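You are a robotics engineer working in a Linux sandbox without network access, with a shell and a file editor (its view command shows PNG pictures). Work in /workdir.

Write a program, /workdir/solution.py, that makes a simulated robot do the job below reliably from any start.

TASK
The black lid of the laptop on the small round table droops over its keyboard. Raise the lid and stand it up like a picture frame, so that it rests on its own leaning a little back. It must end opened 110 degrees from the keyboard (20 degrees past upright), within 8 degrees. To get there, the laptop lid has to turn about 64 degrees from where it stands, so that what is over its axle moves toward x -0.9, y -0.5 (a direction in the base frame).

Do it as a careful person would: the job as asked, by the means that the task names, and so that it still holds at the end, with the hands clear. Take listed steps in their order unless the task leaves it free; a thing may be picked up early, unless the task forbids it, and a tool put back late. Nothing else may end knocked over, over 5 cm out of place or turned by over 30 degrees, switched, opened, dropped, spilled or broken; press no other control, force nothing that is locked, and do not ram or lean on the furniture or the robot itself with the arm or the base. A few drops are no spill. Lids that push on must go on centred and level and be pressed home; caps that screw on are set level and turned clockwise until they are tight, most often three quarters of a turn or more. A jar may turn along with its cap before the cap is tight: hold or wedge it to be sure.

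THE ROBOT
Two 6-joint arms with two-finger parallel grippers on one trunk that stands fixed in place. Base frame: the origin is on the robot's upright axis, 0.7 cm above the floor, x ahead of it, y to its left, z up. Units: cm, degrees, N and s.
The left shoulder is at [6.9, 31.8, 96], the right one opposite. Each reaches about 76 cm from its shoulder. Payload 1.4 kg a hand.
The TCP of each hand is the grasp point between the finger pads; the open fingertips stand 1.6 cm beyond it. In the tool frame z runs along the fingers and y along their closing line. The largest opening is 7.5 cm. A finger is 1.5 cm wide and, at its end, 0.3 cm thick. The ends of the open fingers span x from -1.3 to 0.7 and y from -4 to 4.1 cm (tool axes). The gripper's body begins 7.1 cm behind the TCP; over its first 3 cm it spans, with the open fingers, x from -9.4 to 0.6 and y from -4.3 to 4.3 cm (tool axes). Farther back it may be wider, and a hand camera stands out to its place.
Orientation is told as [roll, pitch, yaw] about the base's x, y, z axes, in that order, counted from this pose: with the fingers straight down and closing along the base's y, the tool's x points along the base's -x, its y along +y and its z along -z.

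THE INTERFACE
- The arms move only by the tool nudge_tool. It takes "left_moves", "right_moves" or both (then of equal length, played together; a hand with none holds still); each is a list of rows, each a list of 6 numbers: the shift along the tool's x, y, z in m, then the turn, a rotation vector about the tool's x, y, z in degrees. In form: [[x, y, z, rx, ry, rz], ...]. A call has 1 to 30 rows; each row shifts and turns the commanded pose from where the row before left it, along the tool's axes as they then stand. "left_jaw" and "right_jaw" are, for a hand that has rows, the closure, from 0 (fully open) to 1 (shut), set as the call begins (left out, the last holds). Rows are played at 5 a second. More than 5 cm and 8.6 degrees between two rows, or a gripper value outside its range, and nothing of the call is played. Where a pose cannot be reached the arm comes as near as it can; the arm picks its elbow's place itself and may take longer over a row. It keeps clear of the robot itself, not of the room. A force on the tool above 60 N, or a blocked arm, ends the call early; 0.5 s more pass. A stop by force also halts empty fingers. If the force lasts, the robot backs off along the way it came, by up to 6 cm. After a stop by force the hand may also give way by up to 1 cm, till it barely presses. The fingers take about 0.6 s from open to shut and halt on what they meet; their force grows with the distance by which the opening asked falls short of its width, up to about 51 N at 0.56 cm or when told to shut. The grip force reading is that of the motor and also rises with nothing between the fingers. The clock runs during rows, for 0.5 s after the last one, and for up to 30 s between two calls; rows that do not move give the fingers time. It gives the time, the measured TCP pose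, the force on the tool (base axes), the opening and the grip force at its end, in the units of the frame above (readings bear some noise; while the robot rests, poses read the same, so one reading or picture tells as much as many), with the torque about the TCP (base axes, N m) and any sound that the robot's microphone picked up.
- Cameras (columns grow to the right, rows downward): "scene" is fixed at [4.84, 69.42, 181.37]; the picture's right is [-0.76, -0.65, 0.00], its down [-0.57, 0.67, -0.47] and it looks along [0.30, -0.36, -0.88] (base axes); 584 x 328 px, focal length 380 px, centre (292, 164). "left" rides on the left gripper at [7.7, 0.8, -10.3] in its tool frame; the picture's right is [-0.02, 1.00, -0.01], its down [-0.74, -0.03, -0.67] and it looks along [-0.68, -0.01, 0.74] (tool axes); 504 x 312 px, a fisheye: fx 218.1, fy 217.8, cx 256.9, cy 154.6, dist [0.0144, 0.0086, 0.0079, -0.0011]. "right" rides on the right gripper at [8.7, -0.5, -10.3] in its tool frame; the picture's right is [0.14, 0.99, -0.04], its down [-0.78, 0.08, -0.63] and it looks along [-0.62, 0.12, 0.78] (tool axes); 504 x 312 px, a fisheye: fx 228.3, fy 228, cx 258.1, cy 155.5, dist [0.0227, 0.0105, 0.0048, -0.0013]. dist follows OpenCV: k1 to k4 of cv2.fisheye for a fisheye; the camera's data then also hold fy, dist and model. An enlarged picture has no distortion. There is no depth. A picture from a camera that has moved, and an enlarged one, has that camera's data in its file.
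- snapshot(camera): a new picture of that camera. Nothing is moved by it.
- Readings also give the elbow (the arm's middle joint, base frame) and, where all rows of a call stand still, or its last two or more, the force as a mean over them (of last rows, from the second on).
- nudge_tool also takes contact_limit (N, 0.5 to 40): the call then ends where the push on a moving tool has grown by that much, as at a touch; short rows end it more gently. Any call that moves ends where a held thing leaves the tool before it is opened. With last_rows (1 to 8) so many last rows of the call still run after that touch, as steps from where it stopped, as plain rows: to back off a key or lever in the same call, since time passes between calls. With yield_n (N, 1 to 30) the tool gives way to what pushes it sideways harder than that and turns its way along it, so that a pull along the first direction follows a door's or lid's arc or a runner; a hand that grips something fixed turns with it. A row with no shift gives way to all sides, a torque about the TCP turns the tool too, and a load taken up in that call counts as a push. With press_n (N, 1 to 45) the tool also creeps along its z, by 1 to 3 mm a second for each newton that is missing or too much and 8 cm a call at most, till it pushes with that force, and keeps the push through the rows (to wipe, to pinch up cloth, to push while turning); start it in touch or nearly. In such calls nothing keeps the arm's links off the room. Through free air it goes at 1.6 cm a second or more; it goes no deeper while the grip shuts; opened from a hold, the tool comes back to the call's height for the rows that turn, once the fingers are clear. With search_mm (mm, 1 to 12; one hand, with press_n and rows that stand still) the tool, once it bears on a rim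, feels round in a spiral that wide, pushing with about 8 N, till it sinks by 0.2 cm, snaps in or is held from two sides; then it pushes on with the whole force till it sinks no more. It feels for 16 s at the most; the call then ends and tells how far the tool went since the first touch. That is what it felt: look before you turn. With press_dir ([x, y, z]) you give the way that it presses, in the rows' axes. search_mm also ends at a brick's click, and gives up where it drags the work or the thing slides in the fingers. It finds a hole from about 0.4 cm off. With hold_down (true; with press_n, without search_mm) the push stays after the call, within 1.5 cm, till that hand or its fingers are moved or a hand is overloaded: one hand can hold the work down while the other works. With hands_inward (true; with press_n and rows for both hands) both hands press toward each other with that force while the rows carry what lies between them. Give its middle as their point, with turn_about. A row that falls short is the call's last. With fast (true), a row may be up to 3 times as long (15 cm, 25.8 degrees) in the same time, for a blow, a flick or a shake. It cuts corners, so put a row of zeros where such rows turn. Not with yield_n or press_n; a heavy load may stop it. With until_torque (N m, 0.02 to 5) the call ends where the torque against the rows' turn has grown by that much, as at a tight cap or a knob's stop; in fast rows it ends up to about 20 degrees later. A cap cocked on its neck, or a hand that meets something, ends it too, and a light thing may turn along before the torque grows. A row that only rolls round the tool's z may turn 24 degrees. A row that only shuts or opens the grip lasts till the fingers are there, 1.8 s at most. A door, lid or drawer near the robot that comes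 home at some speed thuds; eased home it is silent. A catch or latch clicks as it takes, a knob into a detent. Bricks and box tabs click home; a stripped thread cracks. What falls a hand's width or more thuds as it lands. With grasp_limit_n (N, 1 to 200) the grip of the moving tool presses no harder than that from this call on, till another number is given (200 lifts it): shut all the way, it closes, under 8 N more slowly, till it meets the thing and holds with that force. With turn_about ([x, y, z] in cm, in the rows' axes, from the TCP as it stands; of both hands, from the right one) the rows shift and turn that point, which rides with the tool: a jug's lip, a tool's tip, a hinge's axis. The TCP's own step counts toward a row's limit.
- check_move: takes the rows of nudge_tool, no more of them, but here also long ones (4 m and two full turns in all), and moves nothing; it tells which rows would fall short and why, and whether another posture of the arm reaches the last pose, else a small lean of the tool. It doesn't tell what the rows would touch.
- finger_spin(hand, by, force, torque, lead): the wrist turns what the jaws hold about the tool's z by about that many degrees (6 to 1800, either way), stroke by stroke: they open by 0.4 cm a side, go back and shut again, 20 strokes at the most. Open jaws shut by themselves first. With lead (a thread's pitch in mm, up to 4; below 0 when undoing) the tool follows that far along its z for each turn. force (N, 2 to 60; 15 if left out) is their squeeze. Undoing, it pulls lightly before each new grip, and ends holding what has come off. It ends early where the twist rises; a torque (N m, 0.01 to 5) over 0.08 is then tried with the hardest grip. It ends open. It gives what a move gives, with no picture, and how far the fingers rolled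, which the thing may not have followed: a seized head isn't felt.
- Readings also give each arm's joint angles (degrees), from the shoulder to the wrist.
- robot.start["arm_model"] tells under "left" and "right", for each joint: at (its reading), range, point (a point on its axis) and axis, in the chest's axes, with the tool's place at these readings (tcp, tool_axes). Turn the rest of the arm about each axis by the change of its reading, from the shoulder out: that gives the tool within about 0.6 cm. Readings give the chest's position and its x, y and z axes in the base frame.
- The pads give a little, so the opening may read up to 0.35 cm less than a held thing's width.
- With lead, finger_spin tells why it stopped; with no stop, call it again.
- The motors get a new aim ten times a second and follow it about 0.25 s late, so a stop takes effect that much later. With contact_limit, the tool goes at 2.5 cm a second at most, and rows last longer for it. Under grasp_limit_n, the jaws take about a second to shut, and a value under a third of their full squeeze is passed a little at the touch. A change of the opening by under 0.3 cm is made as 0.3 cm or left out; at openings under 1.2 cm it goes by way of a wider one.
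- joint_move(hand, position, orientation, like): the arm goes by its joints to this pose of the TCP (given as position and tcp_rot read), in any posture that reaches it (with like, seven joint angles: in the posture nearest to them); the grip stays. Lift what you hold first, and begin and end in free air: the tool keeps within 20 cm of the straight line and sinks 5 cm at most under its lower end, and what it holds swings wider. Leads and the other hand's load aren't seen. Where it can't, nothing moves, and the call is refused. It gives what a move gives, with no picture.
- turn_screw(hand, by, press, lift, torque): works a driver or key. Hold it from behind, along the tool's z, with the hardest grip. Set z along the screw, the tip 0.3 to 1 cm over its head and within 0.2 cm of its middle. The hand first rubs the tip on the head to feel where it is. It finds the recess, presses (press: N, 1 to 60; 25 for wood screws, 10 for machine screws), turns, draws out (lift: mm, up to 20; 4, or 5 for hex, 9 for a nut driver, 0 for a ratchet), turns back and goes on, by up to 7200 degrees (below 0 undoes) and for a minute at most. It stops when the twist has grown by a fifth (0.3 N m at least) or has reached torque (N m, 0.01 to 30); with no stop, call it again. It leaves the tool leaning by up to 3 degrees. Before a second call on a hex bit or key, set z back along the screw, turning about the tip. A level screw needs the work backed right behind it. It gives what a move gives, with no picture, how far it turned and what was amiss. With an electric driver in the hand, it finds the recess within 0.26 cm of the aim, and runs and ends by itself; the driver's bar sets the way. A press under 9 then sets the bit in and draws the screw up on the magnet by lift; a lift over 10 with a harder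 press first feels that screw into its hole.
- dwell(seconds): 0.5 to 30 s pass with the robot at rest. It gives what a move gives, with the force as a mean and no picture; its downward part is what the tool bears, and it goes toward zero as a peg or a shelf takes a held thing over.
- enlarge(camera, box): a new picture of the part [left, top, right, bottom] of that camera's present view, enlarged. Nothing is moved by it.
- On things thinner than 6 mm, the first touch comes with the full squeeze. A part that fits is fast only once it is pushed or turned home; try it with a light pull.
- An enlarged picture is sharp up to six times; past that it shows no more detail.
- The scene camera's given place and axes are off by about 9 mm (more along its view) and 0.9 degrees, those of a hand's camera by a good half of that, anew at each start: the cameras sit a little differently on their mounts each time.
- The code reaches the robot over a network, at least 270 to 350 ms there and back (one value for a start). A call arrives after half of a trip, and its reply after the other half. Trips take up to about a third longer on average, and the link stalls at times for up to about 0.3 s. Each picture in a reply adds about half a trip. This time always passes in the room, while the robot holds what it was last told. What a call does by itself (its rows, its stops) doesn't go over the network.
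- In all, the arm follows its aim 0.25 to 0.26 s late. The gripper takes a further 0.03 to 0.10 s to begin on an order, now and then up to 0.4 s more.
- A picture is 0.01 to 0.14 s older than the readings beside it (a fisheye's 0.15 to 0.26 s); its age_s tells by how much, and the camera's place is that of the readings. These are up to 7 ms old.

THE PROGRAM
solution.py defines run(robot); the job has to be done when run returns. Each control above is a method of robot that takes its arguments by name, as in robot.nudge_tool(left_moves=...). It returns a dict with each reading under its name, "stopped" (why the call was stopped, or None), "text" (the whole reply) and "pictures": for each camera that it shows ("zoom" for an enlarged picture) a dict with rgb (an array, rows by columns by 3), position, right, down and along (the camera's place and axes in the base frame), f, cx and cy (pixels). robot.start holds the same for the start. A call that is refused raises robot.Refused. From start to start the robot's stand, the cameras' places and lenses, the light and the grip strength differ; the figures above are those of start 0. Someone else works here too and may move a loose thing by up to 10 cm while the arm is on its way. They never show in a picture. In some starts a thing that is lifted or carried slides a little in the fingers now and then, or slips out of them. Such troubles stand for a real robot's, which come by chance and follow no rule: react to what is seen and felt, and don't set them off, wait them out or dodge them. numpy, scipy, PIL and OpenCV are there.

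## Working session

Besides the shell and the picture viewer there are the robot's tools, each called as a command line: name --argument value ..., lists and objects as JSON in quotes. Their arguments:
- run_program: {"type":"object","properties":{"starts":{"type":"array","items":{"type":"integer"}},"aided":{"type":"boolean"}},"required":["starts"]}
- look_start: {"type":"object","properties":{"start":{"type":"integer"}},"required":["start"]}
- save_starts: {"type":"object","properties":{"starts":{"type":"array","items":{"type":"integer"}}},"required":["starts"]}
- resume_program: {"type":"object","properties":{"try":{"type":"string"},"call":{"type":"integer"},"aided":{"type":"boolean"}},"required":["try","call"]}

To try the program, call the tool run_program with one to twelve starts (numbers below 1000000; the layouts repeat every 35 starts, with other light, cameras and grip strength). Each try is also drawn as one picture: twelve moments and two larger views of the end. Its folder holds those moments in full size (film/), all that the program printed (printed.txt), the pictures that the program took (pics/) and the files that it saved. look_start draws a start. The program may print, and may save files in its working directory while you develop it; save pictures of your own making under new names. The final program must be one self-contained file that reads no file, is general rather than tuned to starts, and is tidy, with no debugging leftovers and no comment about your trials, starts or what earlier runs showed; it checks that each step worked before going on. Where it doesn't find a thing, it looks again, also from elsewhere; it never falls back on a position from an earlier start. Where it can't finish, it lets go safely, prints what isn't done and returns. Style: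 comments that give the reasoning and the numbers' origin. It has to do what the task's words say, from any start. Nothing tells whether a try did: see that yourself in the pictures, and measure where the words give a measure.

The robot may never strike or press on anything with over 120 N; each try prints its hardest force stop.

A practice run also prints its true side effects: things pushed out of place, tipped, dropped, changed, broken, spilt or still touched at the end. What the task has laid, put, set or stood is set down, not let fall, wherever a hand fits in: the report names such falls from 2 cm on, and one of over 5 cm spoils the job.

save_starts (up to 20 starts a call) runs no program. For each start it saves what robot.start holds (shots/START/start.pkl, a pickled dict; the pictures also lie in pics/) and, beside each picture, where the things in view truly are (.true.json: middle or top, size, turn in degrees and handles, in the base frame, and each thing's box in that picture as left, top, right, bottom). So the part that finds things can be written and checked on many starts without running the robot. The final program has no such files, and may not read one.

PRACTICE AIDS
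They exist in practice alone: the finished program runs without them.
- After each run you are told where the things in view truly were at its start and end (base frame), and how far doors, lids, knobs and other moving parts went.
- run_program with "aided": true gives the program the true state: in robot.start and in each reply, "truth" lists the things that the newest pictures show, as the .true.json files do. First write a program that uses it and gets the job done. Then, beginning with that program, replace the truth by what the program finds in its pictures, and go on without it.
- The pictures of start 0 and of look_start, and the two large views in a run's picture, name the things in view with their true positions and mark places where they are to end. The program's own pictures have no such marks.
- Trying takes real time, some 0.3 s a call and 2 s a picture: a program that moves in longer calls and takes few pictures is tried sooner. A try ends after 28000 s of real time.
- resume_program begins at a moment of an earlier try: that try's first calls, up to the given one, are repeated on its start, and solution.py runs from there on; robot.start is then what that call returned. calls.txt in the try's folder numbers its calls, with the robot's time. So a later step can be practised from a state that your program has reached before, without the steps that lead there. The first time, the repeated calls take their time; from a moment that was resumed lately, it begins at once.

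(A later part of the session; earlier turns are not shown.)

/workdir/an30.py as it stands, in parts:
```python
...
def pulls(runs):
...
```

```bash
cd /workdir && cat src/1_head.py src/3_arm.py
```

```text
"""Stand the drooping lid of a laptop up at 110 degrees.

The laptop lies loose with the back of its lid toward the robot, and its hinge may take several times
the 1 N m that the weight of its base can answer. So it is opened as a person would open it: a right
fingertip holds the palm rest down while the left hand draws the lid's top edge back. Two things help
where the left hand cannot get its fingers well behind that edge. The right hand first wedges the lid
up from beneath. If that is not enough, the laptop is drawn nearer, and put back once it is open.

Units are cm, degrees, N and N m. Places on the laptop are given in its own frame: from the middle of
the hinge, x toward the front edge of its base, y along the hinge to the robot's left, and z up.
"""
import re
from collections import namedtuple
from contextlib import contextmanager, suppress

import cv2
import numpy as np
from scipy.optimize import least_squares
from scipy.spatial.transform import Rotation

LOG = lambda *a, **k: None
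GOAL, TOLERANCE = 110., 8.
UP = np.array([0., 0., 1.])

# The laptop's build, as measured in close pictures. The screen and the back of the lid lie a little
# off the plane through the hinge's axis. Boxes are given by two corners, the lid's in its own axes.
LID_LENGTH, HALF_WIDTH, SCREEN, BACK, BASE_DEPTH, BASE_HEIGHT = 22.2, 14.8, .4, .9, 22.9, 1.5
LID = np.array([[-.2, -HALF_WIDTH, SCREEN], [LID_LENGTH, HALF_WIDTH, BACK]])
BASE = np.array([[.1, -HALF_WIDTH, -BASE_HEIGHT], [BASE_DEPTH, HALF_WIDTH, 0]])
DECK = np.array([[.1, -HALF_WIDTH, -.001], [BASE_DEPTH, HALF_WIDTH, 0]])
KEYS = np.array([[2.35, -13.55, 0], [13.35, 13.55, .001]])
CENTRE, PLUG = np.array([[BASE_DEPTH / 2, 0, 0], [9, -HALF_WIDTH, 0]])
# Where the right fingertip bears: on the palm rest, between the keys and the cable at the front edge.
SEAT = np.array([14.5, -11, 0])


class Halted(Exception):
    """A step cannot go on. The hands draw back, and the job goes on from what is then seen."""


class GivenUp(Exception):
    """The job cannot be finished."""


def turn(axis, degrees):
    """The rotation matrix about a unit axis."""
    x, y, z = axis
    cross, angle = np.array([[0, -z, y], [z, 0, -x], [-y, x, 0]]), np.radians(degrees)
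    return np.eye(3) + np.sin(angle) * cross + (1 - np.cos(angle)) * cross @ cross


def degrees_of(rotation):
    return Rotation.from_matrix(rotation).as_rotvec(degrees=True)


def unit(vectors):
    return vectors / np.linalg.norm(vectors, axis=-1, keepdims=True)


def bearing(point):
    return np.degrees(np.arctan2(point[1], point[0]))


def lid_axes(angle):
    """The lid's axes in the laptop's frame, as rows: up the lid, along the hinge, out of its back."""
    return turn([0, 1, 0], angle)


class Laptop:
    """Where the hinge is, which way the laptop faces and how far its lid is open."""

    def __init__(self, hinge, yaw, angle):
        self.hinge, self.yaw, self.angle = np.array(hinge, float), yaw, angle
        self.axes = turn(UP, yaw)

    @classmethod
    def of(cls, numbers):
        return cls(numbers[:3], *numbers[3:5])

    def numbers(self):
        return np.r_[self.hinge, self.yaw, self.angle]

    def world(self, points):
        return self.hinge + np.asarray(points) @ self.axes.T

    def local(self, points):
        return (np.asarray(points) - self.hinge) @ self.axes

    def middle(self):
        """Halfway between the centres of base and lid: the point for a camera to look at."""
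        return self.world((CENTRE + LID_LENGTH / 2 * lid_axes(self.angle)[0]) / 2)

    def opened(self, angle):
        return Laptop(self.hinge, self.yaw, angle)

    def shifted(self, shift, turned):
        """Moved along its own axes, and turned about its centre."""
        return Laptop(self.world(shift + CENTRE - turn(UP, turned) @ CENTRE), self.yaw + turned, self.angle)
# --------------------------------------------------------------------------------------------- arms

JOINTS = [0, 1, 3, 4, 5, 6]  # the third of the seven readings never moves
# The joints give like springs, so a hand pushes by being aimed beyond what it touches. These rates
# (N m a radian) come from the force readings set against how far the joints then lag.
STIFFNESS = np.array([80., 80., 80., 10., 10., 10.])
FLEX = .075  # the links bend by this share of the lag on top of it, unseen by the motors
# An arm counts as blocked once one joint lags by 28.6 degrees, or its strain comes to about 40: the
# tool's lag in cm plus half its lag in degrees.
MAX_LAG, MAX_STRAIN = 26, 37.5
OPEN, EMPTY = 7.5, .2  # the widest opening, and one that is too narrow to have the lid in it
FULL_GRIP = 200  # lifts the limit on the grip


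class Arm:
    """An arm's kinematics and give. Its postures are arrays of the six joint angles."""

    def __init__(self, start, side):
        self.side, self.mirror = side, -1 if side == 'left' else 1
        model = start['arm_model'][side]
        chest, axes = np.array(start['chest position']), np.array(start['chest axes'])
        self.at = np.array(model['at'])[JOINTS]
        self.points = np.array(model['point'])[JOINTS] @ axes + chest
        self.axes = unit(np.array(model['axis'])[JOINTS] @ axes)
        self.tcp = np.array(model['tcp']) @ axes + chest
        self.tool = Rotation.from_matrix((np.array(model['tool_axes']) @ axes).T).as_matrix()
        # Margins leave the joints room to push, and keep the elbow from stretching or folding fully.
        low, high = np.array(model['range'])[JOINTS].T
        self.low, self.high = low + [8, 8, 22, 8, 8, 8], high - [8, 8, 27, 18, 8, 3]
        self.aim, self.way_off = self.at.copy(), None
        self.read(start)

    def read(self, reply):
        self.joints = np.array(reply[self.side + '_joint angles'])[JOINTS]
        self.width = reply[self.side + '_width']
        self.force = np.array(reply[self.side + '_contact_force'])
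        self.torque = np.array(reply[self.side + '_wrist_torque'])

    def chain(self, q):
        """The TCP, the tool's axes as columns, and a point and the axis of each joint."""
        rot, shift, points, axes = np.eye(3), np.zeros(3), [], []
        for point, axis, angle in zip(self.points, self.axes, q - self.at):
            points.append(rot @ point + shift)
            axes.append(rot @ axis)
            step = turn(axis, angle)
            shift, rot = shift + rot @ (point - step @ point), rot @ step
        return rot @ self.tcp + shift, rot @ self.tool, np.array(points), np.array(axes)

    def pose(self, q):
        return self.chain(q)[:2]

    def place(self, q, on_tool=(0, 0, 0)):
        p, r = self.pose(q)
        return p + np.asarray(on_tool) @ r.T

    def bent(self):
        """The posture that the arm truly has under its load."""
        return self.joints - FLEX * (self.aim - self.joints)

    def balls(self, q, opening):
        """Centres and radii of balls that cover the fingers, the gripper, its camera and the forearm."""
        points, axes = self.chain(q)[2:]
        finger = np.array([[0, 0, 1, .8], [-1.5, 0, -2.5, 2], [-1.5, 1.4, -7, 2.5], [-7.5, 1.4, -7, 2.5]])
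        finger[:, 1] += opening / 2
        hand = np.vstack([finger, finger * [1, -1, 1, 1],
                          [[-4.5, 0, -12, 3.5], [-4.5, 0, -17, 3.5], [4, 0, -12, 1], [9, 0, -11.8, 2.5]]])
        crook = points[3] + .97 * turn(axes[2], 14) @ (points[2] - points[3])  # 6 cm off the elbow's axis
        links = np.vstack([np.linspace(crook, points[3], 5), (points[3] + points[4]) / 2])
        return np.vstack([self.place(q, hand[:, :3]), links]), np.r_[hand[:, 3], 6, 6, 5, 4, 4, 4]

    def solve(self, errors, seed, hold=.01):
        """The posture near the seed that makes the errors least."""
        seed = np.asarray(seed, float)
        return least_squares(lambda q: np.r_[errors(q), hold * (q - seed)], np.clip(seed, self.low + .1, self.high - .1),
                             bounds=(self.low, self.high), xtol=1e-4, ftol=1e-4).x

    def reach(self, point, rot, seed, on_tool=(0, 0, 0), cm_per_degree=.1):
        def errors(q):
            p, r = self.pose(q)
            return np.r_[p + r @ on_tool - point, cm_per_degree * degrees_of(rot.T @ r)]
        return self.solve(errors, seed, .001)

    def shifted(self, q, shift):
        p, r = self.pose(q)
        return self.reach(p + shift, r, q)

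    def lead(self, q, point, force, moment=(0, 0, 0)):
        """How far beyond a posture the joints must be aimed to put this load on that point."""
        _, _, points, axes = self.chain(q)
        torques = np.sum(axes * (np.cross((point - points) / 100, force) + moment), axis=1)
        return np.degrees(torques / STIFFNESS) * (1 + FLEX)

    def strain(self, aim):
        (p0, r0), (p1, r1) = self.pose(self.joints), self.pose(aim)
        return np.linalg.norm(p1 - p0) + np.linalg.norm(degrees_of(r0.T @ r1)) / 2

    def share(self, q, lead):
        """The share of a lead that the arm can give without counting as blocked."""
        for share in np.linspace(1, 0, 41):
            aim = q + share * lead
            if np.abs(aim - self.joints).max() <= MAX_LAG and self.strain(aim) <= MAX_STRAIN:
                break
        return share

    def pushing(self, q, on_tool, force):
        lead = self.lead(q, self.place(q, on_tool), force)
        return q + self.share(q, lead) * lead

    def went_slack(self):
        """Has the robot dropped a far aim? The shoulder then bears much less than its lag would give."""
        lag = (self.aim - self.joints)[1]
        borne = -self.lead(self.joints, self.place(self.joints), self.force, self.torque)[1]
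        return self.strain(self.aim) > 25 and lag > 7 and borne < .3 * lag


class Rig:
    """Both arms, moved together by their joints."""

    def __init__(self, robot):
        self.robot = robot
        self.left, self.right = Arm(robot.start, 'left'), Arm(robot.start, 'right')
        self.hindered = False  # a link has touched something, or one arm has been in the other's way

    def other(self, arm):
        return self.left if arm is self.right else self.right

    def clearance(self, arm, q, opening):
        """How far the arm would be from the other one in this posture. They may touch from 4.5 cm down."""
        other = self.other(arm)
        (centres, radii), (others, sizes) = arm.balls(q, opening), other.balls(other.joints, other.width)
        return (np.linalg.norm(centres[:, None] - others, axis=2) - sizes - radii[:, None]).min()

    def move(self, goals, jaws=None, **options):
        """Aim each arm at its goal, and set its jaws to that opening."""
        for _ in range(3):
            aims = {arm: goals.get(arm, arm.aim) for arm in (self.left, self.right)}
            stopped = self.play(goals, jaws or {}, **options)
            if not stopped:
                return
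            # The robot also stops when just one finger lifts off a lid that is still between the jaws.
            if 'held thing' not in stopped or all(arm.width < EMPTY for arm in goals):
                break
            goals = aims
        raise Halted(stopped)

    def play(self, goals, jaws, step=3., wait=0, **options):
        """Go in rows of at most step cm and 2.2 times as many degrees; tells what stopped them, if anything."""
        count = 1
        while True:
            paths = {arm: [arm.pose(q) for q in np.linspace(arm.aim, goal, count + 1)] for arm, goal in goals.items()}
            rows = {arm: np.array([[*(r0.T @ (p1 - p0) / 100), *degrees_of(r0.T @ r1)]
                                   for (p0, r0), (p1, r1) in zip(path, path[1:])] + [[0] * 6] * wait)
                    for arm, path in paths.items()}
            longest = (np.linalg.norm(np.vstack(list(rows.values())).reshape(-1, 2, 3), axis=2) * [100, 1 / 2.2]).max()
            if longest <= step:
                break
            count = max(count + 1, int(count * longest / step))
        for arm, opening in jaws.items():
            options[arm.side + '_jaw'] = float(np.clip(1 - opening / OPEN, 0, 1))
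        for first in range(0, count + wait, 30):
            moves = {arm.side + '_moves': rows[arm][first:first + 30].tolist() for arm in goals}
            reply = self.robot.nudge_tool(**moves, **options)
            short = re.search(r'(\w+) hand out of reach.*?row (\d+).*?short by ([\d.]+) cm', reply['text'])
            if reply['stopped'] or short:
                break
        for arm, goal in goals.items():
            if short:  # that row is the last for both arms, and their aims stay where they have got to
                missed = min(1, float(short[3]) / (100 * np.linalg.norm(rows[arm][0, :3]) + 1e-6)) * (arm.side == short[1])
                goal = arm.aim + min(1, (first + int(short[2]) - missed) / count) * (goal - arm.aim)
            arm.aim = goal
        for arm in (self.left, self.right):
            arm.read(reply)
        self.hindered |= 'leant on' in reply['text'] or 'meet the other arm' in reply['text']
        if reply['stopped'] or any(arm.went_slack() for arm in goals):
            for arm in (self.left, self.right):  # a stop puts both aims where the hands are
                arm.aim = arm.joints + np.clip(FLEX * (arm.aim - arm.joints), -2, 2)
            return reply['stopped'] or 'the arms went slack'
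        return None


# ----------------------------------------------------------------------------------- hand postures

# From the laptop's middle, along and across the robot's line to it. From so high up most of the lid
# stands against the table, and the two cameras see it from behind and from the side.
EYES = dict(left=[-21, 18, 46], right=[-16, -32, 39])
CAMERA = np.array([9, 0, -11.8])  # the middle of a hand camera's housing, in tool axes
FINGERTIP = np.array([0, 0, 1.6])
# The right hand as a wedge under the lid: stage, opening, yaw, pitch, roll. It goes in lying flat,
# low enough for a lid at 45 degrees. With its tip kept on the seat it then rolls upright and opens,
# so that the top corner of the gripper, its heel, rises.
WEDGE = np.array([[-1, 0, 76, 60, 52], [0, 0, 74, 26, 68], [2, 0, 76, 36, 32], [3, 0, 82, 39, 13],
                  [4, 4, 85, 39, 12], [5, OPEN, 86, 39, 11], [6, OPEN, 88, 42, 2]])
# Fingers that stand steeper than 50 degrees bear on their pads, with twice the friction of their bare
# tips, and the wrist has less to carry. That takes more reach, though.
STEEP, FLAT = -1, 0
MAX_SKEW = 77  # any flatter, and the far finger lands on the lid's back instead of behind its edge


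def pointing(laptop, yaw, pitch, roll):
    """Tool axes with the fingers turned left of the laptop's x by yaw, and down by pitch."""
    return laptop.axes @ Rotation.from_euler('ZYZ', [yaw, 90 + pitch, roll], degrees=True).as_matrix()


def view_pose(arm, target, aside=(0, 0, 0)):
    """Show the target in the part of the hand's picture that lies beside the shut fingers."""
    eye = target + turn(UP, bearing(target)) @ np.add(EYES[arm.side], aside)

    def errors(q):
        p, r = arm.pose(q)
        camera = p + r @ CAMERA
        return np.r_[.3 * (camera - eye), 40 * (unit((target - camera) @ r) - [-.4, .49 * arm.mirror, .775])]
    return arm.solve(errors, [20, 10, 70, 50, 90, -60])


def lower_tip(opening):
    return np.array([.7, -opening / 2 - .25, 1.6])


def heel(opening):
    return np.array([-9.4, max(4.3, opening / 2 + 2.8), -7])


def wedge_pose(arm, laptop, stage, spot, seed=None):
    """The posture and opening for a stage of the wedge, with the camera kept off the table and the lid."""
    opening, yaw, pitch, roll = (np.interp(stage, WEDGE[:, 0], column) for column in WEDGE.T[1:])
    wanted, tip = pointing(laptop, yaw, pitch, roll), lower_tip(opening)

    def errors(q):
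        p, r = arm.pose(q)
        off, (_, across, up) = laptop.axes.T @ (r - wanted), r @ (CAMERA - tip) @ laptop.axes
        return np.r_[2 * (p + r @ tip - laptop.world(spot)), 30 * off[2, 1],
                     [5, 5, 10] * off[:, 2], 3 * max(0, 2.4 - up), max(0, across + 9)]
    if seed is None:
        seed = arm.reach(laptop.world(spot), wanted, [5, 70, 60, 0, 45, 25], tip, cm_per_degree=.02)
    return arm.solve(errors, seed, .002), opening


def backstop_pose(arm, laptop, spot):
    """Shut fingers pointing at the laptop from behind, low enough to pass under a lid that rises."""
    point = laptop.world(spot)
    seed = [arm.mirror * bearing(point - arm.points[0]), 60, 90, -30, 97, -85]
    return arm.reach(point, pointing(laptop, -20, 33, 90), seed, FINGERTIP, cm_per_degree=.02)


def pad_normal(arm, rot):
    """From the far finger, which goes behind the lid, toward the near one."""
    return rot[:, 1] * arm.mirror


def skew_of(arm, rot, laptop):
    """The angle between the pads and the lid. A far or low lid can only be taken askew."""
    along, _, normal = lid_axes(laptop.angle) @ (pad_normal(arm, rot) @ laptop.axes)
    return np.degrees(np.arctan2(-along, normal))


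def bite(arm, skew, shut=False):
    """Where the lid's edge lies on the far pad: 3.5 cm in, or as deep as the near finger allows.

    The jaws are wide open, or shut till the near fingertip touches the lid's back.
    """
    skew, thickness = np.radians(np.clip(skew, 5, MAX_SKEW - 1)), BACK - SCREEN
    depth = min(3.5, OPEN / np.tan(skew) - thickness / np.sin(skew))
    opening = depth * np.tan(skew) + thickness / np.cos(skew) if shut else OPEN
    return FINGERTIP + [-.3, -arm.mirror * opening / 2, -depth]


def hook_pose(arm, laptop, across, seed=(25, 65, 30, 50, 88, -65), shut=False, wrist=66, least=6):
    """The posture astride the lid's top edge with the skew nearest to least, and that skew.

    The wrist is bent no further than given, since it must be aimed further still to pull.
    """
    edge = [LID_LENGTH, across, SCREEN] @ lid_axes(laptop.angle)

    def errors(q):
        p, r = arm.pose(q)
        skew = skew_of(arm, r, laptop)
        return np.r_[[10, 2, 10] * (laptop.local(p + r @ bite(arm, skew, shut)) - edge),
                     [30, 3] * (laptop.axes[:, 1] @ r[:, 1:]), .05 * (skew - least), .5 * max(0, q[3] - wrist)]
    q = arm.solve(errors, seed)
    return q, skew_of(arm, arm.pose(q)[1], laptop)


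def way_astride(arm, q, skew):
    """The postures that lead up to a hook, with the far finger 2 cm clear of the lid's edge.

    From a skew of 55 on, the near finger meets the lid's back. It is aimed only about 0.6 cm into it, so as
    not to shove the laptop, and up to 1.5 cm where the bite is so shallow that it might miss.
    """
    rot = arm.pose(q)[1]
    clear, ahead = -2 * pad_normal(arm, rot), rot[:, 2]
    depth = np.interp(skew, [53, 61, 68, 76], [.5, -.4, -.2, 1])
    return [arm.shifted(q, clear + shift) for shift in (2 * UP - 8 * ahead, -3 * ahead, depth * ahead)]


class Hook:
    """A hand astride the lid's top edge, and the torque that it has found the lid to need."""

    def __init__(self, arm, laptop, across):
        self.arm, self.laptop, self.across, self.angle = arm, laptop, across, laptop.angle
        self.q, self.skew = hook_pose(arm, laptop, across)
        self.sense = 1 if laptop.angle < GOAL else -1  # to open the lid further, or to bring it back
        self.torque, self.shut = 0, self.sense < 0
        self.radius = self.first_radius = LID_LENGTH

    def pad(self):
        return self.laptop.local(self.arm.place(self.arm.bent(), bite(self.arm, self.skew) * [1, self.arm.width / OPEN, 1]))

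    def feel(self):
        edge = self.pad()[::2]
        self.angle, self.radius = bearing(edge), np.linalg.norm(edge)

    def hauling(self, ahead):
        """How the hand puts its torque on a lid so many degrees further on: aim, shove, opening and grip.

        A skewed pad would slide off the edge, so the hand also pushes down along the lid, enough to keep
        its force within the pad's friction cone. That is taken as 17 degrees where the bite is shallow, as 28
        where a slide can be caught in time, and wider still where the arm is too weak for it.
        Shut fingers add a couple between the far pad and the near tip, which does not shove the laptop.
        """
        arm, torque, laptop = self.arm, self.torque, self.laptop.opened(self.angle + ahead)
        # The harder the pull, the more of the wrist's range is kept for aiming beyond the posture.
        wrist = np.interp(self.sense * torque, [1.5, 3.5], [66, 56])
        q, skew = hook_pose(arm, laptop, self.across, self.q, self.shut, wrist, 6 * self.sense)
        along, hinge, normal = lid_axes(laptop.angle)
        pad = bite(arm, skew, self.shut)
        span = np.hypot(2 * pad[1], FINGERTIP[2] - pad[2]) / 100
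        by_couple = np.interp(skew, [20, 35, 55, 68], [.9 * torque, .55 * torque - .8, .45 * torque - .7, 0])
        most = 40 if self.sense * skew > 2 else 3  # pads skewed the wrong way would turn the lid the wrong way
        couple = np.clip(max(by_couple, .9 * min(1, torque)) / span, 3, most) * self.shut
        force = (torque - couple * span) * 100 / LID_LENGTH
        for cone in np.arange(np.interp(skew, [40, 60], [28, 17]), 36, 3):
            least = np.interp(laptop.angle, [65, 85], [0, 1]) * max(.7 * force, 4 * self.shut)
            inward = 2 + max((force + couple + 3) * np.tan(np.radians(skew + ahead - cone)), least)
            inward += np.clip(8 * (self.radius - self.first_radius), 0, 12)  # the pad has begun to slide
            if not self.shut:
                inward = min(inward, (force + 3) * np.tan(np.radians(min(80, skew + 10))))
            push = self.sense * force * normal - inward * along
            lead = arm.lead(q, arm.place(q, pad), laptop.axes @ push, -self.sense * couple * span * laptop.axes @ hinge)
            share = arm.share(q, lead)
            if share == 1:
                break
        self.q, self.skew, self.torque = q, skew, share * torque
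        grip = ((force + 2 * couple) * np.cos(np.radians(skew)) + inward * np.sin(np.radians(skew))) / 2
        # Only pads that already lie flat on the lid grip harder than needed: on a skewed lid they would snap shut.
        grip = max(8, grip * np.interp(arm.width, [.6, .8], [1.4, 1]))
        return q + share * lead, max(0, -self.sense * push[0]), *((0, float(grip)) if self.shut else (OPEN, FULL_GRIP))
```

```bash
cd /workdir && cat an30.py; cat an29.py; cat wrap.py; cat rs.py; ls -d tries/* 2>/dev/null | tail -5; ls | tr '\n' ' ' | cut -c1-2500
```

```text
# does the lid's tilt between the jaws reveal a slide?
import pickle,sys,glob,numpy as np,dev
from lib import lidframe
def lap(t):
    O,f,h,th=lidframe(t);return dev.Laptop(O,dev.bearing(f),th)
def pulls(runs):
  for d in sorted(sum((glob.glob('runs/%s_*'%r) for r in runs),[])):
    try: st,M=pickle.load(open(d+'/moves.pkl','rb'));D=pickle.load(open(d+'/data.pkl','rb'))
    except Exception: continue
    log=open(d+'/log.txt').read().splitlines();A=dev.Arm(st,'left');k=-1;rows=[]
    for n,l in enumerate(log):
        w=l.split()
        if w[0]=='sight':
            k+=1
            if len(D[k]['shares'])==3: F=dev.Laptop.of(D[k]['fit'])
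        if w[0]=='straddled': rows=[];L0=None
        if w[0]=='pull':
            m=[m for m in M if m['line']==n][-1];kw,r=m['calls'][-1];A.read(r);A.aim=m['goals']['left']
            if not r.get('lid'): continue
            L=lap(r['lid']);L0=L0 or L;P=np.array([0,-5,0]);q=A.bent()
            tip=F.local(A.place(q,dev.FINGERTIP+[-.3,A.mirror*A.width/2,0]))[::2]
            rows.append([float(w[6]),float(w[4])/10,float(w[8])/10,A.width,r['left_gripper_force'],dev.skew_of(A,A.pose(q)[1],F)+F.angle,*tip,L.angle,(L0.local(L.world(P))-P)[0],float(w[10])/10,float(w[2])])
        if w[0]=='off' and rows: yield d[5:8]+'/'+d[14:],np.array(rows);rows=[]
if __name__=='__main__':
  for name,R in pulls(sys.argv[1:]):
    R=R[(R[:,4]>20)&(R[:,0]<100)]
    if len(R)<4 or R[:,1].max()<2.8: continue
    e,T,r,w,g,al,tx,tz,th,dx,f,s=R.T
    sk=np.degrees(np.arctan((w-.5)/3.5));D=e-(al-sk);D-=np.minimum.accumulate(D)
    i=np.unique(np.linspace(0,len(R)-1,6).round().astype(int))
    print(name,' | '.join('%.0f/%.0f x%.1f D%.0f'%(e[k],th[k],dx[k],D[k]) for k in i))
# every move from a log line on: true laptop, both hands
import pickle,sys,re,numpy as np,dev
from lib import lidframe
S=lambda v,d=0:' '.join(f'%.{d}f'%x for x in v).replace('-0 ','0 ')
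d='runs/'+sys.argv[1];st,M=pickle.load(open(d+'/moves.pkl','rb'));log=open(d+'/log.txt').read().splitlines()+[''];A=dev.Arm(st,'left');R=dev.Arm(st,'right')
D=pickle.load(open(d+'/data.pkl','rb'));H=dev.Laptop.of(D[1]['true'])
s=[n for n,l in enumerate(log) if l.startswith('sight')];a,b=s[int(sys.argv[2])],s[int(sys.argv[2])+1]
L=None
for m in M:
    if a<m['line']<=b:
        kw,r=m['calls'][-1]
        for x in(A,R): x.read(r);x.aim=m['goals'].get(x.side,m['before'][x.side][0])
        if r['lid']: O,f,h,th=lidframe(r['lid']);L=dev.Laptop(O,dev.bearing(f),th)
        if L is None: continue
        note=' '.join(re.findall(r'leant on[^;.\n]*|\w+ hand out of reach[^;\n]*|force on the tool passed',r['text']))[:70]
        print(''.join(k[0] for k in m['goals']),('%.0f (%s)%.0f'%(th,S((H.local(L.world(dev.CENTRE))-dev.CENTRE)[:2],1),L.yaw-H.yaw) if r['lid'] else '?'),'w%.1f'%A.width,'L',S(A.force@L.axes),'R',S(R.force@L.axes),'tip',S(L.local(R.place(R.bent(),dev.lower_tip(0))),1),'|',''.join(log[m['line']].split(' w')[0].split()[:15]).replace('pull','')[:36],note)
import sys; sys.path.insert(0,'/workdir')
import pickle, time, numpy as np, dev
from lib import truth, lidframe
BLIND=False
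def lap(t):
    O,f,h,th=lidframe(t);return dev.Laptop(O,dev.bearing(f),th)
def run(robot,main=None):
    data=[];lines=[];short=[];forces=[];moves=[];snaps=[];first={};errs=[];shares=[];now={};tilts=[]
    def note(r):
        for k,n in(('cable','usb cable'),('lid','laptop lid'),('plug','usb plug')):
            if truth(r,n): now[k]=truth(r,n);first.setdefault(k,now[k]);now[k+'t']=r['time']
        now['t']=r['time']
        if truth(r,'laptop lid'):
            L=lap(now['lid']);tilts.append(dev.bearing(L.local(now['lid']['handles'][0])[::2])-L.angle);first.setdefault('tilt',tilts[-1])
    class Spy:
        def __getattr__(s,n): return getattr(robot,n)
        def nudge_tool(s,**kw):
            r=robot.nudge_tool(**kw);note(r);moves[-1]['calls'].append((kw,{k:v for k,v in r.items() if k not in('pictures','truth')}|dict(cable=truth(r,'usb cable'),lid=truth(r,'laptop lid'))));return r
        def snapshot(s,**kw):
            r=robot.snapshot(**kw);snaps.append(r);r.setdefault('time',now.get('t',0));note(r);return r
    def state(L):
        first.setdefault('L',L);H=first['L'];d=H.local(L.world(dev.CENTRE))-dev.CENTRE
        s=f'{L.angle:.0f}({d[0]:.0f} {d[1]:.0f}){L.yaw-H.yaw:.0f}'
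        if now.get('cablet')==now.get('t'):
            c=H.local(now['cable']['centre'])-H.local(first['cable']['centre'])
            if np.linalg.norm(c)>.7: s+='c[%.0f %.0f %.0f]'%tuple(c)
        s=s.replace('-0','0')
        if s.split('c')[0]==now.get('s','').split('c')[0]:
            if 'c' in s and s!=now.get('s'): short.append(s[s.index('c'):])
        else:
            t=max(tilts or [first['tilt']])-first['tilt'];tilts.clear();short.append(s+('^%.0f'%t if t>2.5 else '')+'|')
        now['s']=s;return s
    def log(j,tag,**k):
        now['j']=j
        if tag=='sight':
            fit=k['fit'];T=lap(now['lid']) if now.get('lidt')==now.get('t') else None
            data.append(dict(pics={c:p for r in snaps for c,p in r['pictures'].items()},true=T and T.numbers(),near=j.laptop.numbers(),home=j.home.numbers(),fit=fit.laptop.numbers(),slips=fit.slips,shares=fit.shares,views={c:(v.pivot,v.slip,v.doubt) for c,v in k['views'].items()},things=[r.get('truth') for r in snaps]))
            snaps.clear();L=T or fit.laptop;s=state(L)
            e=np.r_[L.local(fit.laptop.hinge),(fit.laptop.numbers()-L.numbers())[3:]]
            if len(data)>1: errs.append(e)
            shares.append(max(fit.shares[1:]))
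            lines.append(f'sight {s} err {e.round(1)} shares {np.round(fit.shares,2)}')
            return
        if tag=='pull':forces.append(k['T'])
        lines.append(tag+' '+' '.join('%s %.0f'%x for x in k.items())+' w%.1f %.1f'%(j.left.width,j.right.width)+f' F {j.left.force.round(0)} {j.right.force.round(0)}')
    dev.LOG=log;old=dev.Rig.move;rng=np.random.default_rng(1)
    def sight(j,arms,anew=False,real=dev.Watcher.sight):
        if anew or not BLIND or now.get('blind') is False: return real(j,arms,anew)
        if 'blind' not in now:
            for c in('right','left','scene'):
                r=j.robot.snapshot(camera=c);now['blind']=bool(truth(r,'usb cable') and truth(r,'laptop lid'))
                if now['blind']: break
            else: del now['blind'];return real(j,arms,anew)
        L=dev.Laptop.of(lap(now['lid']).numbers()+data[1]['fit']-data[1]['true']+rng.normal(size=5)*[.15,.15,0,.3,.5])
        log(j,'sight',fit=dev.Fit(0,L,[],[1,1,1]),views={});return L
    dev.Watcher.sight=sight
    def move(self,goals,*a,**k):
        moves.append(dict(before={x.side:(x.aim.copy(),x.joints.copy()) for x in(self.left,self.right)},goals={x.side:q for x,q in goals.items()},calls=[],line=len(lines)));return old(self,goals,*a,**k)
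    dev.Rig.move=move
    for nm in('wedge','drag','pull','guide','haul'):
        def wrap(j,*a,f=getattr(dev.Hands,nm),nm=nm,**k):
            if nm=='haul' and k.get('held',True): short.append('%+.0f '%a[0]);return f(j,*a,**k)
            short.append((nm[0].upper() if nm!='drag' else ('D' if k.get('held') else a[0].side[0].upper())+'%+.0f'%a[2])+' '*(nm!='pull'));return f(j,*a,**k)
        setattr(dev.Hands,nm,wrap)
    t=time.process_time()
    try:
        (main or dev.run)(Spy())
        import rs;rs.peek(now['j'])
    finally:
        pickle.dump((({k:v for k,v in robot.start.items() if k!='pictures'}),moves),open('moves.pkl','wb'));pickle.dump(data,open('data.pkl','wb'))
        open('log.txt','w').write('\n'.join(lines)+'\n');H=first.get('L');tail=''
        if 'cable' in first and H: tail=' cable at %.0f'%H.local(first['cable']['centre'])[0]
        if H and now.get('cablet')==now.get('t'): tail+=' end %.1f %.1f %.1f'%tuple(H.local(now['cable']['centre'])-H.local(first['cable']['centre']))
        if H and now.get('plugt')==now.get('t'): tail+=' plug %.1f %.1f'%tuple(H.local(now['plug']['centre'])-H.local(first['plug']['centre']))[:2]+' %.0f'%((now['plug']['yaw']-first['plug']['yaw']+90)%180-90)
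        lean=sum('leant' in c[1]['text'] or 'out of reach' in c[1]['text'] for m in moves for c in m['calls'])
        print('T%.0f'%np.median(forces or [0]),''.join(short),'err',' '.join('%.1f'%x for x in np.abs(errs).max(axis=0)),'sh %.2f'%min(shares)+tail,*(['LEAN',lean] if lean else []))
import sys; sys.path.insert(0,'/workdir')
import pickle, numpy as np, dev
from lib import truth, lidframe
S=lambda v,d=0:' '.join(f'%.{d}f'%x for x in v)
def job(robot,run,k):
    """Job in the state right after sight number k (from 0) of that run"""
    st,M=pickle.load(open(f'/workdir/runs/{run}/moves.pkl','rb'));D=pickle.load(open(f'/workdir/runs/{run}/data.pkl','rb'))
    lines=open(f'/workdir/runs/{run}/log.txt').read().split('\n');ln=[i for i,l in enumerate(lines) if l.startswith('sight')][k]
    class Px:
        start=dict(st,pictures={})
        def __getattr__(s,n): return getattr(robot,n)
    dev.find_table=lambda p:np.r_[50,0,74.];j=dev.Job(Px())
    m=next(m for m in M if m['line']>ln)
    for a in(j.left,j.right): a.aim,a.joints=m['before'][a.side];a.width=0
    j.laptop=dev.Laptop.of(D[k]['fit'][:len(j.laptop.numbers())]);j.home=dev.Laptop.of(D[k]['home'][:len(j.laptop.numbers())]);j.slips=dict(zip(D[1]['views'],D[1]['slips']))
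    j.laptop=j.laptop.opened(j.laptop.angle);j.busy=True
    return j
def true(robot,j):
    for c in('scene','left','right'):
        t=truth(robot.snapshot(camera=c),'laptop lid')
        if t:break
    O,f,h,th=lidframe(t);return dev.Laptop(O,dev.bearing(f),th)
def show(robot,j):
    L=true(robot,j);return '%.1f(%s)%.0f'%(L.angle,S(j.home.local(L.world(dev.CENTRE))-dev.CENTRE,1),L.yaw-j.home.yaw)
def verbose(): dev.LOG=lambda j,tag,**k:tag!='sight' and print(tag,' '.join('%s %.0f'%x for x in k.items()),'w%.1f'%j.left.width)

def peek(j):
    """right camera over the table's far right, so that the cable is listed"""
    t=j.home.world([22,-5,0]);j.travel(j.right,dev.view_pose(j.right,t,[0,8,0]))
def cable(robot,j,run):
    st,M=pickle.load(open(f'/workdir/runs/{run}/moves.pkl','rb'));D=pickle.load(open(f'/workdir/runs/{run}/data.pkl','rb'));H=dev.Laptop.of(D[1]['true'])
    c0=next(r['cable'] for m in M for _,r in m['calls'] if r.get('cable'));peek(j);r=robot.snapshot(camera='right');c,p=truth(r,'usb cable'),truth(r,'usb plug')
    return 'cable '+(S(H.local(c['centre'])-H.local(c0['centre']),1) if c else '?')+' plug at '+(S(H.local(p['centre']),1)+' %.0f'%(p['yaw']-H.yaw) if p else '?')
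def where(run,call):
    """number of the sight that ends at this call"""
    L=open(f'/workdir/runs/{run}/calls.txt').read().splitlines()[:call];s=['snapshot' in l for l in L]
    return sum(b and not a for a,b in zip([0]+s,s))-1
def go(robot,options,setup=None):
    """options: run -> call; picks the one whose time fits"""
    t=robot.start['time'];T=lambda r,c:float(open(f'/workdir/runs/{r}/calls.txt').read().splitlines()[c-1].split()[1])
    run,call=min(options,key=lambda o:abs(T(*o)-t));j=job(robot,run,where(run,call));out=[]
    if setup: setup(j)
    try:
        while j.step(): out.append(show(robot,j))
    except (dev.GivenUp,dev.Halted) as e: out.append(str(e))
    print(run,*out,cable(robot,j,run))
__pycache__ aided.py an1.py an10.py an11.py an12.py an13.py an14.py an15.py an16.py an17.py an18.py an19.py an2.py an20.py an21.py an22.py an23.py an24.py an25.py an26.py an27.py an28.py an29.py an3.py an30.py an4.py an5.py an6.py an7.py an8.py an9.py batch.py bench.py build.py cal.py core.py core_hook.py core_old.py core_v3.py core_v4.py core_v5.py dev.py e1.py e10.py e11.py e12.py e13.py e14.py e15.py e16.py e17.py e18.py e19.py e2.py e20.py e21.py e22.py e23.py e24.py e25.py e26.py e27.py e3.py e4.py e5.py e6.py e7.py e8.py e9.py ed.py ex1.py exp1.py exp2.py exp3.py exp4.py exp5.py exp6.py exp7.py eyes.py final.py final_v1.py final_v2.py final_v3.py geo.py job.py job_hook.py job_old.py job_ratchet.py job_v3.py job_v4.py job_v5.py kin.py lever.py lib.py n.txt ov.py photo.py pics rect.py replay.py rp.py rs.py runs s1.py s2.py s3.py s4.py s5.py s6.py s7.py s8.py s9.py sh1.py sh2.py sheet.py sheet2.py sheet3.py shots sim.py solution.py src src_v1 src_v2_backstop src_v3_unfold src_v4_staged src_v5 src_v6_P src_v7 src_v8 src_v9 st10.py st11.py st12.py st13.py st14.py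 st15.py st16.py st17.py st18.py st19.py st20.py st21.py st22.py st23.py st24.py st25.py st26.py st27.py st28.py st29.py st30.py st4.py st5.py st6.py st7.py st8.py st9.py start0 study1.py study2.py study3.py t.py tab.py tb.pkl tb.py tb2.py tidy.py top.py top2.py tr.py try1.py try2.py wrap.py x1.py x2.py x3.py 
```

```bash
cd /workdir && ls runs | grep 149; grep -n sight runs/074_start149/log.txt | cut -c1-60; cat runs/074_start149/printed.txt | cut -c1-600; for k in 8 9 10 11; do echo == $k; python an29.py 074_start149 $k 2>/dev/null| cut -c1-130; done
```

```text
073_start149
074_start149
075_start149
1:sight 64(0 0)0 err [ 1.3  0.1  1.5 -0.4  2.3] shares [0.53
2:sight 64(0 0)0 err [ 1.2  0.   1.  -0.4  2. ] shares [0.61
3:sight 64(0 0)0 err [ 1.1  0.   1.  -0.4  1.9] shares [0.64
11:sight 64(-5 0)3 err [ 0.8  0.2  1.  -0.3  1.8] shares [0.
12:sight 64(-5 0)3c[-1 -2 0] err [ 0.7  0.2  1.  -0.2  1.7] 
24:sight 64(-15 -2)2 err [ 0.8  0.2  1.  -0.4  1.5] shares [
25:sight 64(-15 -2)2c[-4 -4 -1] err [ 0.7  0.4  1.  -0.3  1.
35:sight 64(-21 -3)1 err [0.7 0.4 1.  0.1 1.4] shares [0.86 
36:sight 64(-21 -3)1c[-7 -7 -1] err [0.8 0.  1.  0.1 1.6] sh
56:sight 65(-31 -3)-2c[-16 -11 -1] err [0.5 0.3 1.  0.5 1.2]
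A step was halted: stopped in row 5 (right hand): the force on the tool passed its limit at 60 N (the readings are from after the stop); the commanded pose is now the measured one
Not done: the laptop has slid too far to go on safely. The lid was last at 66 degrees, and the laptop 32 cm from its place.
T28 64(0 0)0|L+0 64(-5 0)3^9|L-1 c[-1 -2 0]64(-15 -2)2|L-1 c[-4 -4 -1]64(-21 -3)1|Pc[-7 -7 -1]-8 65(-31 -3)-2c[-16 -11 -1]| err 1.2 0.4 1.0 0.5 2.0 sh 0.65 cable at 21 end -16.5 -10.7 -1.1 plug -5.5 -13.4 -10 LEAN 5
== 8
r 64 (-21.0 -3.1)1 w0.0 L 0 0 1 R -10 0 2 tip 14.3 -21.9 6.1 | seatedst0f159h-121z7 
r 64 (-21.0 -3.1)1 w0.0 L 0 -1 2 R -14 -1 3 tip 16.4 -15.8 4.8 | seatedst0f159h-121z7 
r 64 (-21.0 -3.1)1 w0.0 L 1 0 3 R -10 -3 2 tip 16.7 -11.8 3.7 | seatedst0f159h-121z7 
r 64 (-20.8 -2.8)1 w0.0 L -1 1 2 R -1 0 13 tip 16.2 -12.0 1.7 | seatedst0f159h-121z7 
r 64 (-20.8 -2.8)1 w0.0 L 1 -1 2 R 4 1 19 tip 16.3 -12.1 1.7 | straddledskew22est66r211 
l 64 (-20.8 -2.8)1 w7.5 L -1 2 -3 R 3 1 19 tip 16.3 -12.1 1.7 | straddledskew22est66r211 
l 64 (-20.8 -2.8)1 w7.5 L -5 3 -2 R 2 0 19 tip 16.3 -12.1 1.7 | straddledskew22est66r211 
l 64 (-20.8 -2.8)1 w7.5 L -1 3 2 R 3 1 18 tip 16.3 -12.1 1.7 | straddledskew22est66r211 
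l 64 (-20.8 -2.8)1 w7.5 L -4 3 -2 R 2 0 19 tip 16.3 -12.1 1.7 | straddledskew22est66r211 
l 64 (-20.9 -2.8)1 w7.5 L 8 -1 0 R 3 0 18 tip 16.3 -12.0 1.7 | straddledskew22est66r211 
lr 64 (-21.1 -2.8)1 w7.5 L 6 -2 -1 R 2 0 21 tip 16.3 -12.1 1.6 | s19T0est67r215f-2h-1z-1 
lr 64 (-21.4 -2.8)2 w7.5 L 9 -2 -2 R 0 0 22 tip 16.2 -12.2 1.6 | s19T4est67r217f-4h-1z-0 
lr 64 (-21.2 -2.8)2 w5.5 L 1 1 1 R 3 1 22 tip 16.2 -12.1 1.6 | s19T8est67r219f-2h-1z-0 
lr 64 (-21.5 -2.8)3 w3.0 L -3 5 -2 R 0 0 22 tip 16.4 -12.3 1.6 | s20T13est67r217f-1h-1z-0 
lr 64 (-21.4 -2.8)1 w2.0 L 6 -4 4 R 1 1 20 tip 16.4 -12.0 1.6 | s20T18est68r217f-3h-0z-0 
lr 64 (-21.4 -2.8)1 w2.1 L 10 -3 2 R -2 1 24 tip 16.5 -12.2 1.6 | s21T22est68r218f-3h-1z-0 
lr 64 (-21.8 -2.7)1 w2.1 L 10 -3 4 R 0 0 22 tip 16.9 -12.3 1.6 | s22T27est69r217f-3h-1z-1 
lr 64 (-22.6 -2.6)1 w2.0 L 10 -3 2 R -1 1 22 tip 17.9 -12.5 1.6 | s23T30est71r214f-0h-3z-0 
lr 65 (-23.7 -2.5)1 w2.0 L 12 -2 2 R 0 0 21 tip 18.5 -12.5 1.6 | s22T32est74r212f-5h-1z-1 
lr 65 (-24.4 -2.5)1 w2.0 L 12 -3 -0 R -1 1 22 tip 19.8 -12.7 1.6 | s20T32est76r212f1h-4z-1 
lr 65 (-25.6 -2.3)1 w1.9 L 10 -2 0 R 2 0 22 tip 20.4 -12.8 1.6 | s19T34est80r211f-6h-2z-0 
lr 65 (-26.7 -2.4)1 w1.9 L 11 -3 1 R -2 1 22 tip 22.2 -13.0 1.6 | s17T33est83r211f2h-6z-0 
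lr 65 (-28.1 -2.4)2 w1.9 L 9 -1 1 R 1 0 22 tip 22.9 -13.0 1.6 | s15T33est87r211f-4h-3z-1 
lr 65 (-30.5 -2.9)-3 w1.7 L 2 -1 4 R 1 2 23 tip 27.3 -12.3 -0.1 | s13T32est95r214f4h-14z-17 
lr 65 (-30.6 -2.8)-2 w1.7 L 1 2 3 R 1 1 23 tip 27.2 -12.8 0.1 | easeest96 
lr 65 (-31.0 -3.3)-1 w1.7 L -1 1 1 R 0 1 22 tip 27.5 -12.3 0.1 | easeest96 
l 65 (-31.0 -3.3)-1 w1.8 L 1 1 1 R 1 0 24 tip 27.5 -12.4 0.1 | off 
l 65 (-31.0 -3.3)-1 w7.5 L 0 0 -2 R 1 2 23 tip 27.5 -12.4 0.1 | off 
l 65 (-31.0 -3.3)-1 w7.5 L 2 -4 2 R 0 0 22 tip 27.5 -12.4 0.1 | off 
r 65 (-30.9 -3.2)-1 w7.5 L 2 -1 -1 R -9 -3 4 tip 27.2 -12.5 -0.2 | sight65(-31-3)-2c[-16-11-1]err[0.50. 
r 65 (-30.9 -3.2)-2 w7.5 L 2 0 -0 R -6 0 -3 tip 27.1 -12.6 -0.3 | sight65(-31-3)-2c[-16-11-1]err[0.50. 
r 65 (-30.9 -3.2)-2 w7.5 L 1 0 0 R -2 8 -8 tip 27.0 -12.7 -0.2 | sight65(-31-3)-2c[-16-11-1]err[0.50. 
r 65 (-30.7 -3.3)-2 w7.5 L 0 -1 1 R -9 1 2 tip 26.7 -11.3 -1.0 | sight65(-31-3)-2c[-16-11-1]err[0.50. force on the tool passed
r 65 (-30.7 -3.3)-2 w7.5 L 0 0 1 R 13 3 6 tip 25.9 -10.7 37.8 | sight65(-31-3)-2c[-16-11-1]err[0.50. 
r 65 (-30.7 -3.3)-2 w7.5 L 0 0 0 R -2 -2 -4 tip 19.0 -18.6 38.8 | sight65(-31-3)-2c[-16-11-1]err[0.50. right hand out of reach, ap
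r 65 (-30.7 -3.3)-2 w7.5 L 0 0 0 R -2 -1 -2 tip 19.0 -18.5 38.8 | sight65(-31-3)-2c[-16-11-1]err[0.50. right hand out of reach, ap
r 65 (-30.7 -3.3)-2 w7.5 L 1 -1 1 R -2 -1 -2 tip 18.9 -18.3 38.8 | sight65(-31-3)-2c[-16-11-1]err[0.50. right hand out of reach, a
r 65 (-30.7 -3.3)-2 w7.5 L 0 0 0 R -1 0 -3 tip 19.1 -17.9 38.7 | sight65(-31-3)-2c[-16-11-1]err[0.50. right hand out of reach, app
r 65 (-30.7 -3.3)-2 w7.5 L 0 0 0 R -1 -1 -2 tip 19.1 -17.9 38.7 | sight65(-31-3)-2c[-16-11-1]err[0.50. right hand out of reach, ap
r 65 (-30.7 -3.3)-2 w7.5 L 1 0 0 R 8 3 4 tip 19.7 -22.4 37.8 | sight65(-31-3)-2c[-16-11-1]err[0.50. 
r 65 (-30.7 -3.3)-2 w7.5 L 0 0 0 R 7 1 4 tip 20.0 -26.1 36.6 | sight65(-31-3)-2c[-16-11-1]err[0.50. 
l 65 (-30.7 -3.3)-2 w7.5 L 2 0 0 R 4 2 2 tip 20.0 -26.2 36.6 | sight65(-31-3)-2c[-16-11-1]err[0.50. 
l 65 (-30.7 -3.3)-2 w0.0 L 1 0 -1 R 5 1 3 tip 20.0 -26.2 36.6 | sight65(-31-3)-2c[-16-11-1]err[0.50. 
l 65 (-30.7 -3.3)-2 w0.0 L -2 -3 3 R 5 0 2 tip 20.0 -26.2 36.6 | sight65(-31-3)-2c[-16-11-1]err[0.50. 
== 9
== 10
== 11
```

```bash
cd /workdir && cat > an31.py <<'E'
import sys,numpy as np
from an30 import pulls
n=0
for name,R0 in pulls(['06*','07*']):
    R=R0[(R0[:,4]>20)]
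    if len(R)<2: continue
    n+=1
    e,T,r,w,g,al,tx,tz,th,dx,f,s=R.T
    sk=np.degrees(np.arctan((w-.5)/3.5));D=e-(al-sk);D-=np.minimum.accumulate(D)
    m=e<88
    if m.any() and D[m].max()>2.5:
        k=np.argmax(D*m>2.5);print(name,'max %.1f'%D[m].max(),'first: felt %.0f true %.0f slide %.1f T %.1f w %.1f'%(e[k],th[k],dx[k],T[k],w[k]),'end %.0f/%.0f %.1f'%(e[-1],th[-1],dx[-1]))
print(n)
E
python an31.py; for d in runs/06[2-9]_* runs/07[0-1]_*; do s=${d##*start}; m=$((s%35)); if [ $m = 0 -o $m = 7 -o $m = 9 -o $m = 19 ]; then echo $d $(grep '^T' $d/printed.txt | sed 's/c\[[^]]*\]//g; s/err.*//' | cut -c1-260); fi; done
```

```text
062/114 max 4.2 first: felt 80 true 79 slide -0.0 T 5.3 w 1.4 end 111/108 -0.0
074/149 max 10.5 first: felt 74 true 65 slide -2.5 T 3.2 w 2.0 end 95/65 -9.7
26
runs/062_start105 T8 46(0 0)0|L+0 46(-4 0)-4|L+1 46(-12 0)-4|L+1 46(-17 1)-4|P-8 113(-16 1)-4|G 113(-3 -1)1|
runs/062_start112 T1 46(0 0)0|L+0 56(0 0)-1|H 76(0 0)-1|H 97(0 0)-1|H 112(0 0)-1|
runs/062_start114 T49 64(0 0)0|L+0 L-6 64(-4 -1)-4^8|L+5 64(-8 0)1|L-6 65(-11 -1)-4|L+5 65(-15 0)2|L-6 65(-19 -1)-3|P-8 108(-19 -1)-3|G 107(-3 1)4|
runs/062_start124 T1 47(0 0)0|L+0 42(-5 0)0|L-0 43(-13 -1)0|L+0 45(-18 -1)1|L-0 47(-20 -2)1|P-8 109(-20 -2)1|G 106(-4 1)5|
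```

```bash
cd /workdir && cat > an31.py <<'E'
import sys,numpy as np
from an30 import pulls
out=[]
for name,R0 in pulls(['05*','06*','07*']):
    R=R0[(R0[:,4]>20)&(R0[:,0]<95)]
    if len(R)<2: continue
    e,T,r,w,g,al,tx,tz,th,dx,f,s=R.T
    D=.8*e-(al-np.degrees(np.arctan((w-.5)/3.5)));D-=np.minimum.accumulate(D)
    out.append(D.max())
    if D.max()>1.2:
        k=np.argmax(D>2) if D.max()>2 else D.argmax();print(name,'max %.1f'%D.max(),'at: felt %.0f true %.0f slide %.1f T %.1f w %.1f'%(e[k],th[k],dx[k],T[k],w[k]),'end %.0f/%.0f %.1f'%tuple(R0[-1,[0,8,9]]))
print(len(out),np.sort(out).round(1))
E
python an31.py
```

```text
Traceback (most recent call last):
  File "/workdir/an31.py", line 4, in <module>
    for name,R0 in pulls(['05*','06*','07*']):
                   ~~~~~^^^^^^^^^^^^^^^^^^^^^
  File "/workdir/an30.py", line 13, in pulls
    if w[0]=='sight':
       ~^^^
IndexError: list index out of range
```

```bash
cd /workdir && sed -i "s/        w=l.split()/        w=l.split() or ['']/" an30.py && cat > an31.py <<'E'
import sys,numpy as np
from an30 import pulls
out=[]
def allp():
    for r in range(52,76):
        try: yield from pulls(['%03d'%r])
        except Exception as e: print(r,'skip',repr(e)[:40])
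for name,R0 in allp():
    R=R0[(R0[:,4]>20)&(R0[:,0]<95)]
    if len(R)<2: continue
    e,T,r,w,g,al,tx,tz,th,dx,f,s=R.T
    D=.8*e-(al-np.degrees(np.arctan((w-.5)/3.5)));D-=np.minimum.accumulate(D)
    out.append(D.max())
    if D.max()>1.2:
        k=np.argmax(D>2) if D.max()>2 else D.argmax();print(name,'max %.1f'%D.max(),'at: felt %.0f true %.0f slide %.1f T %.1f w %.1f'%(e[k],th[k],dx[k],T[k],w[k]),'end %.0f/%.0f %.1f'%tuple(R0[-1,[0,8,9]]))
print(len(out),np.sort(out).round(1))
E
python an31.py
```

```text
054/97 max 2.7 at: felt 69 true 65 slide -1.2 T 2.6 w 2.8 end 71/67 -1.4
054/97 max 10.2 at: felt 73 true 67 slide -1.5 T 1.5 w 2.1 end 83/67 -4.9
054/98 max 1.5 at: felt 72 true 64 slide -1.9 T 4.1 w 6.5 end 72/64 -1.9
074/149 max 6.7 at: felt 74 true 65 slide -2.5 T 3.2 w 2.0 end 95/65 -9.7
42 [ 0.   0.   0.   0.   0.   0.   0.   0.   0.   0.   0.   0.   0.   0.   0.   0.   0.   0.   0.   0.   0.   0.   0.   0.   0.   0.1  0.1  0.2  0.3  0.3  0.4  0.4  0.4  0.4  0.6  0.9  0.9  1.1  1.5
  2.7  6.7 10.2]
```

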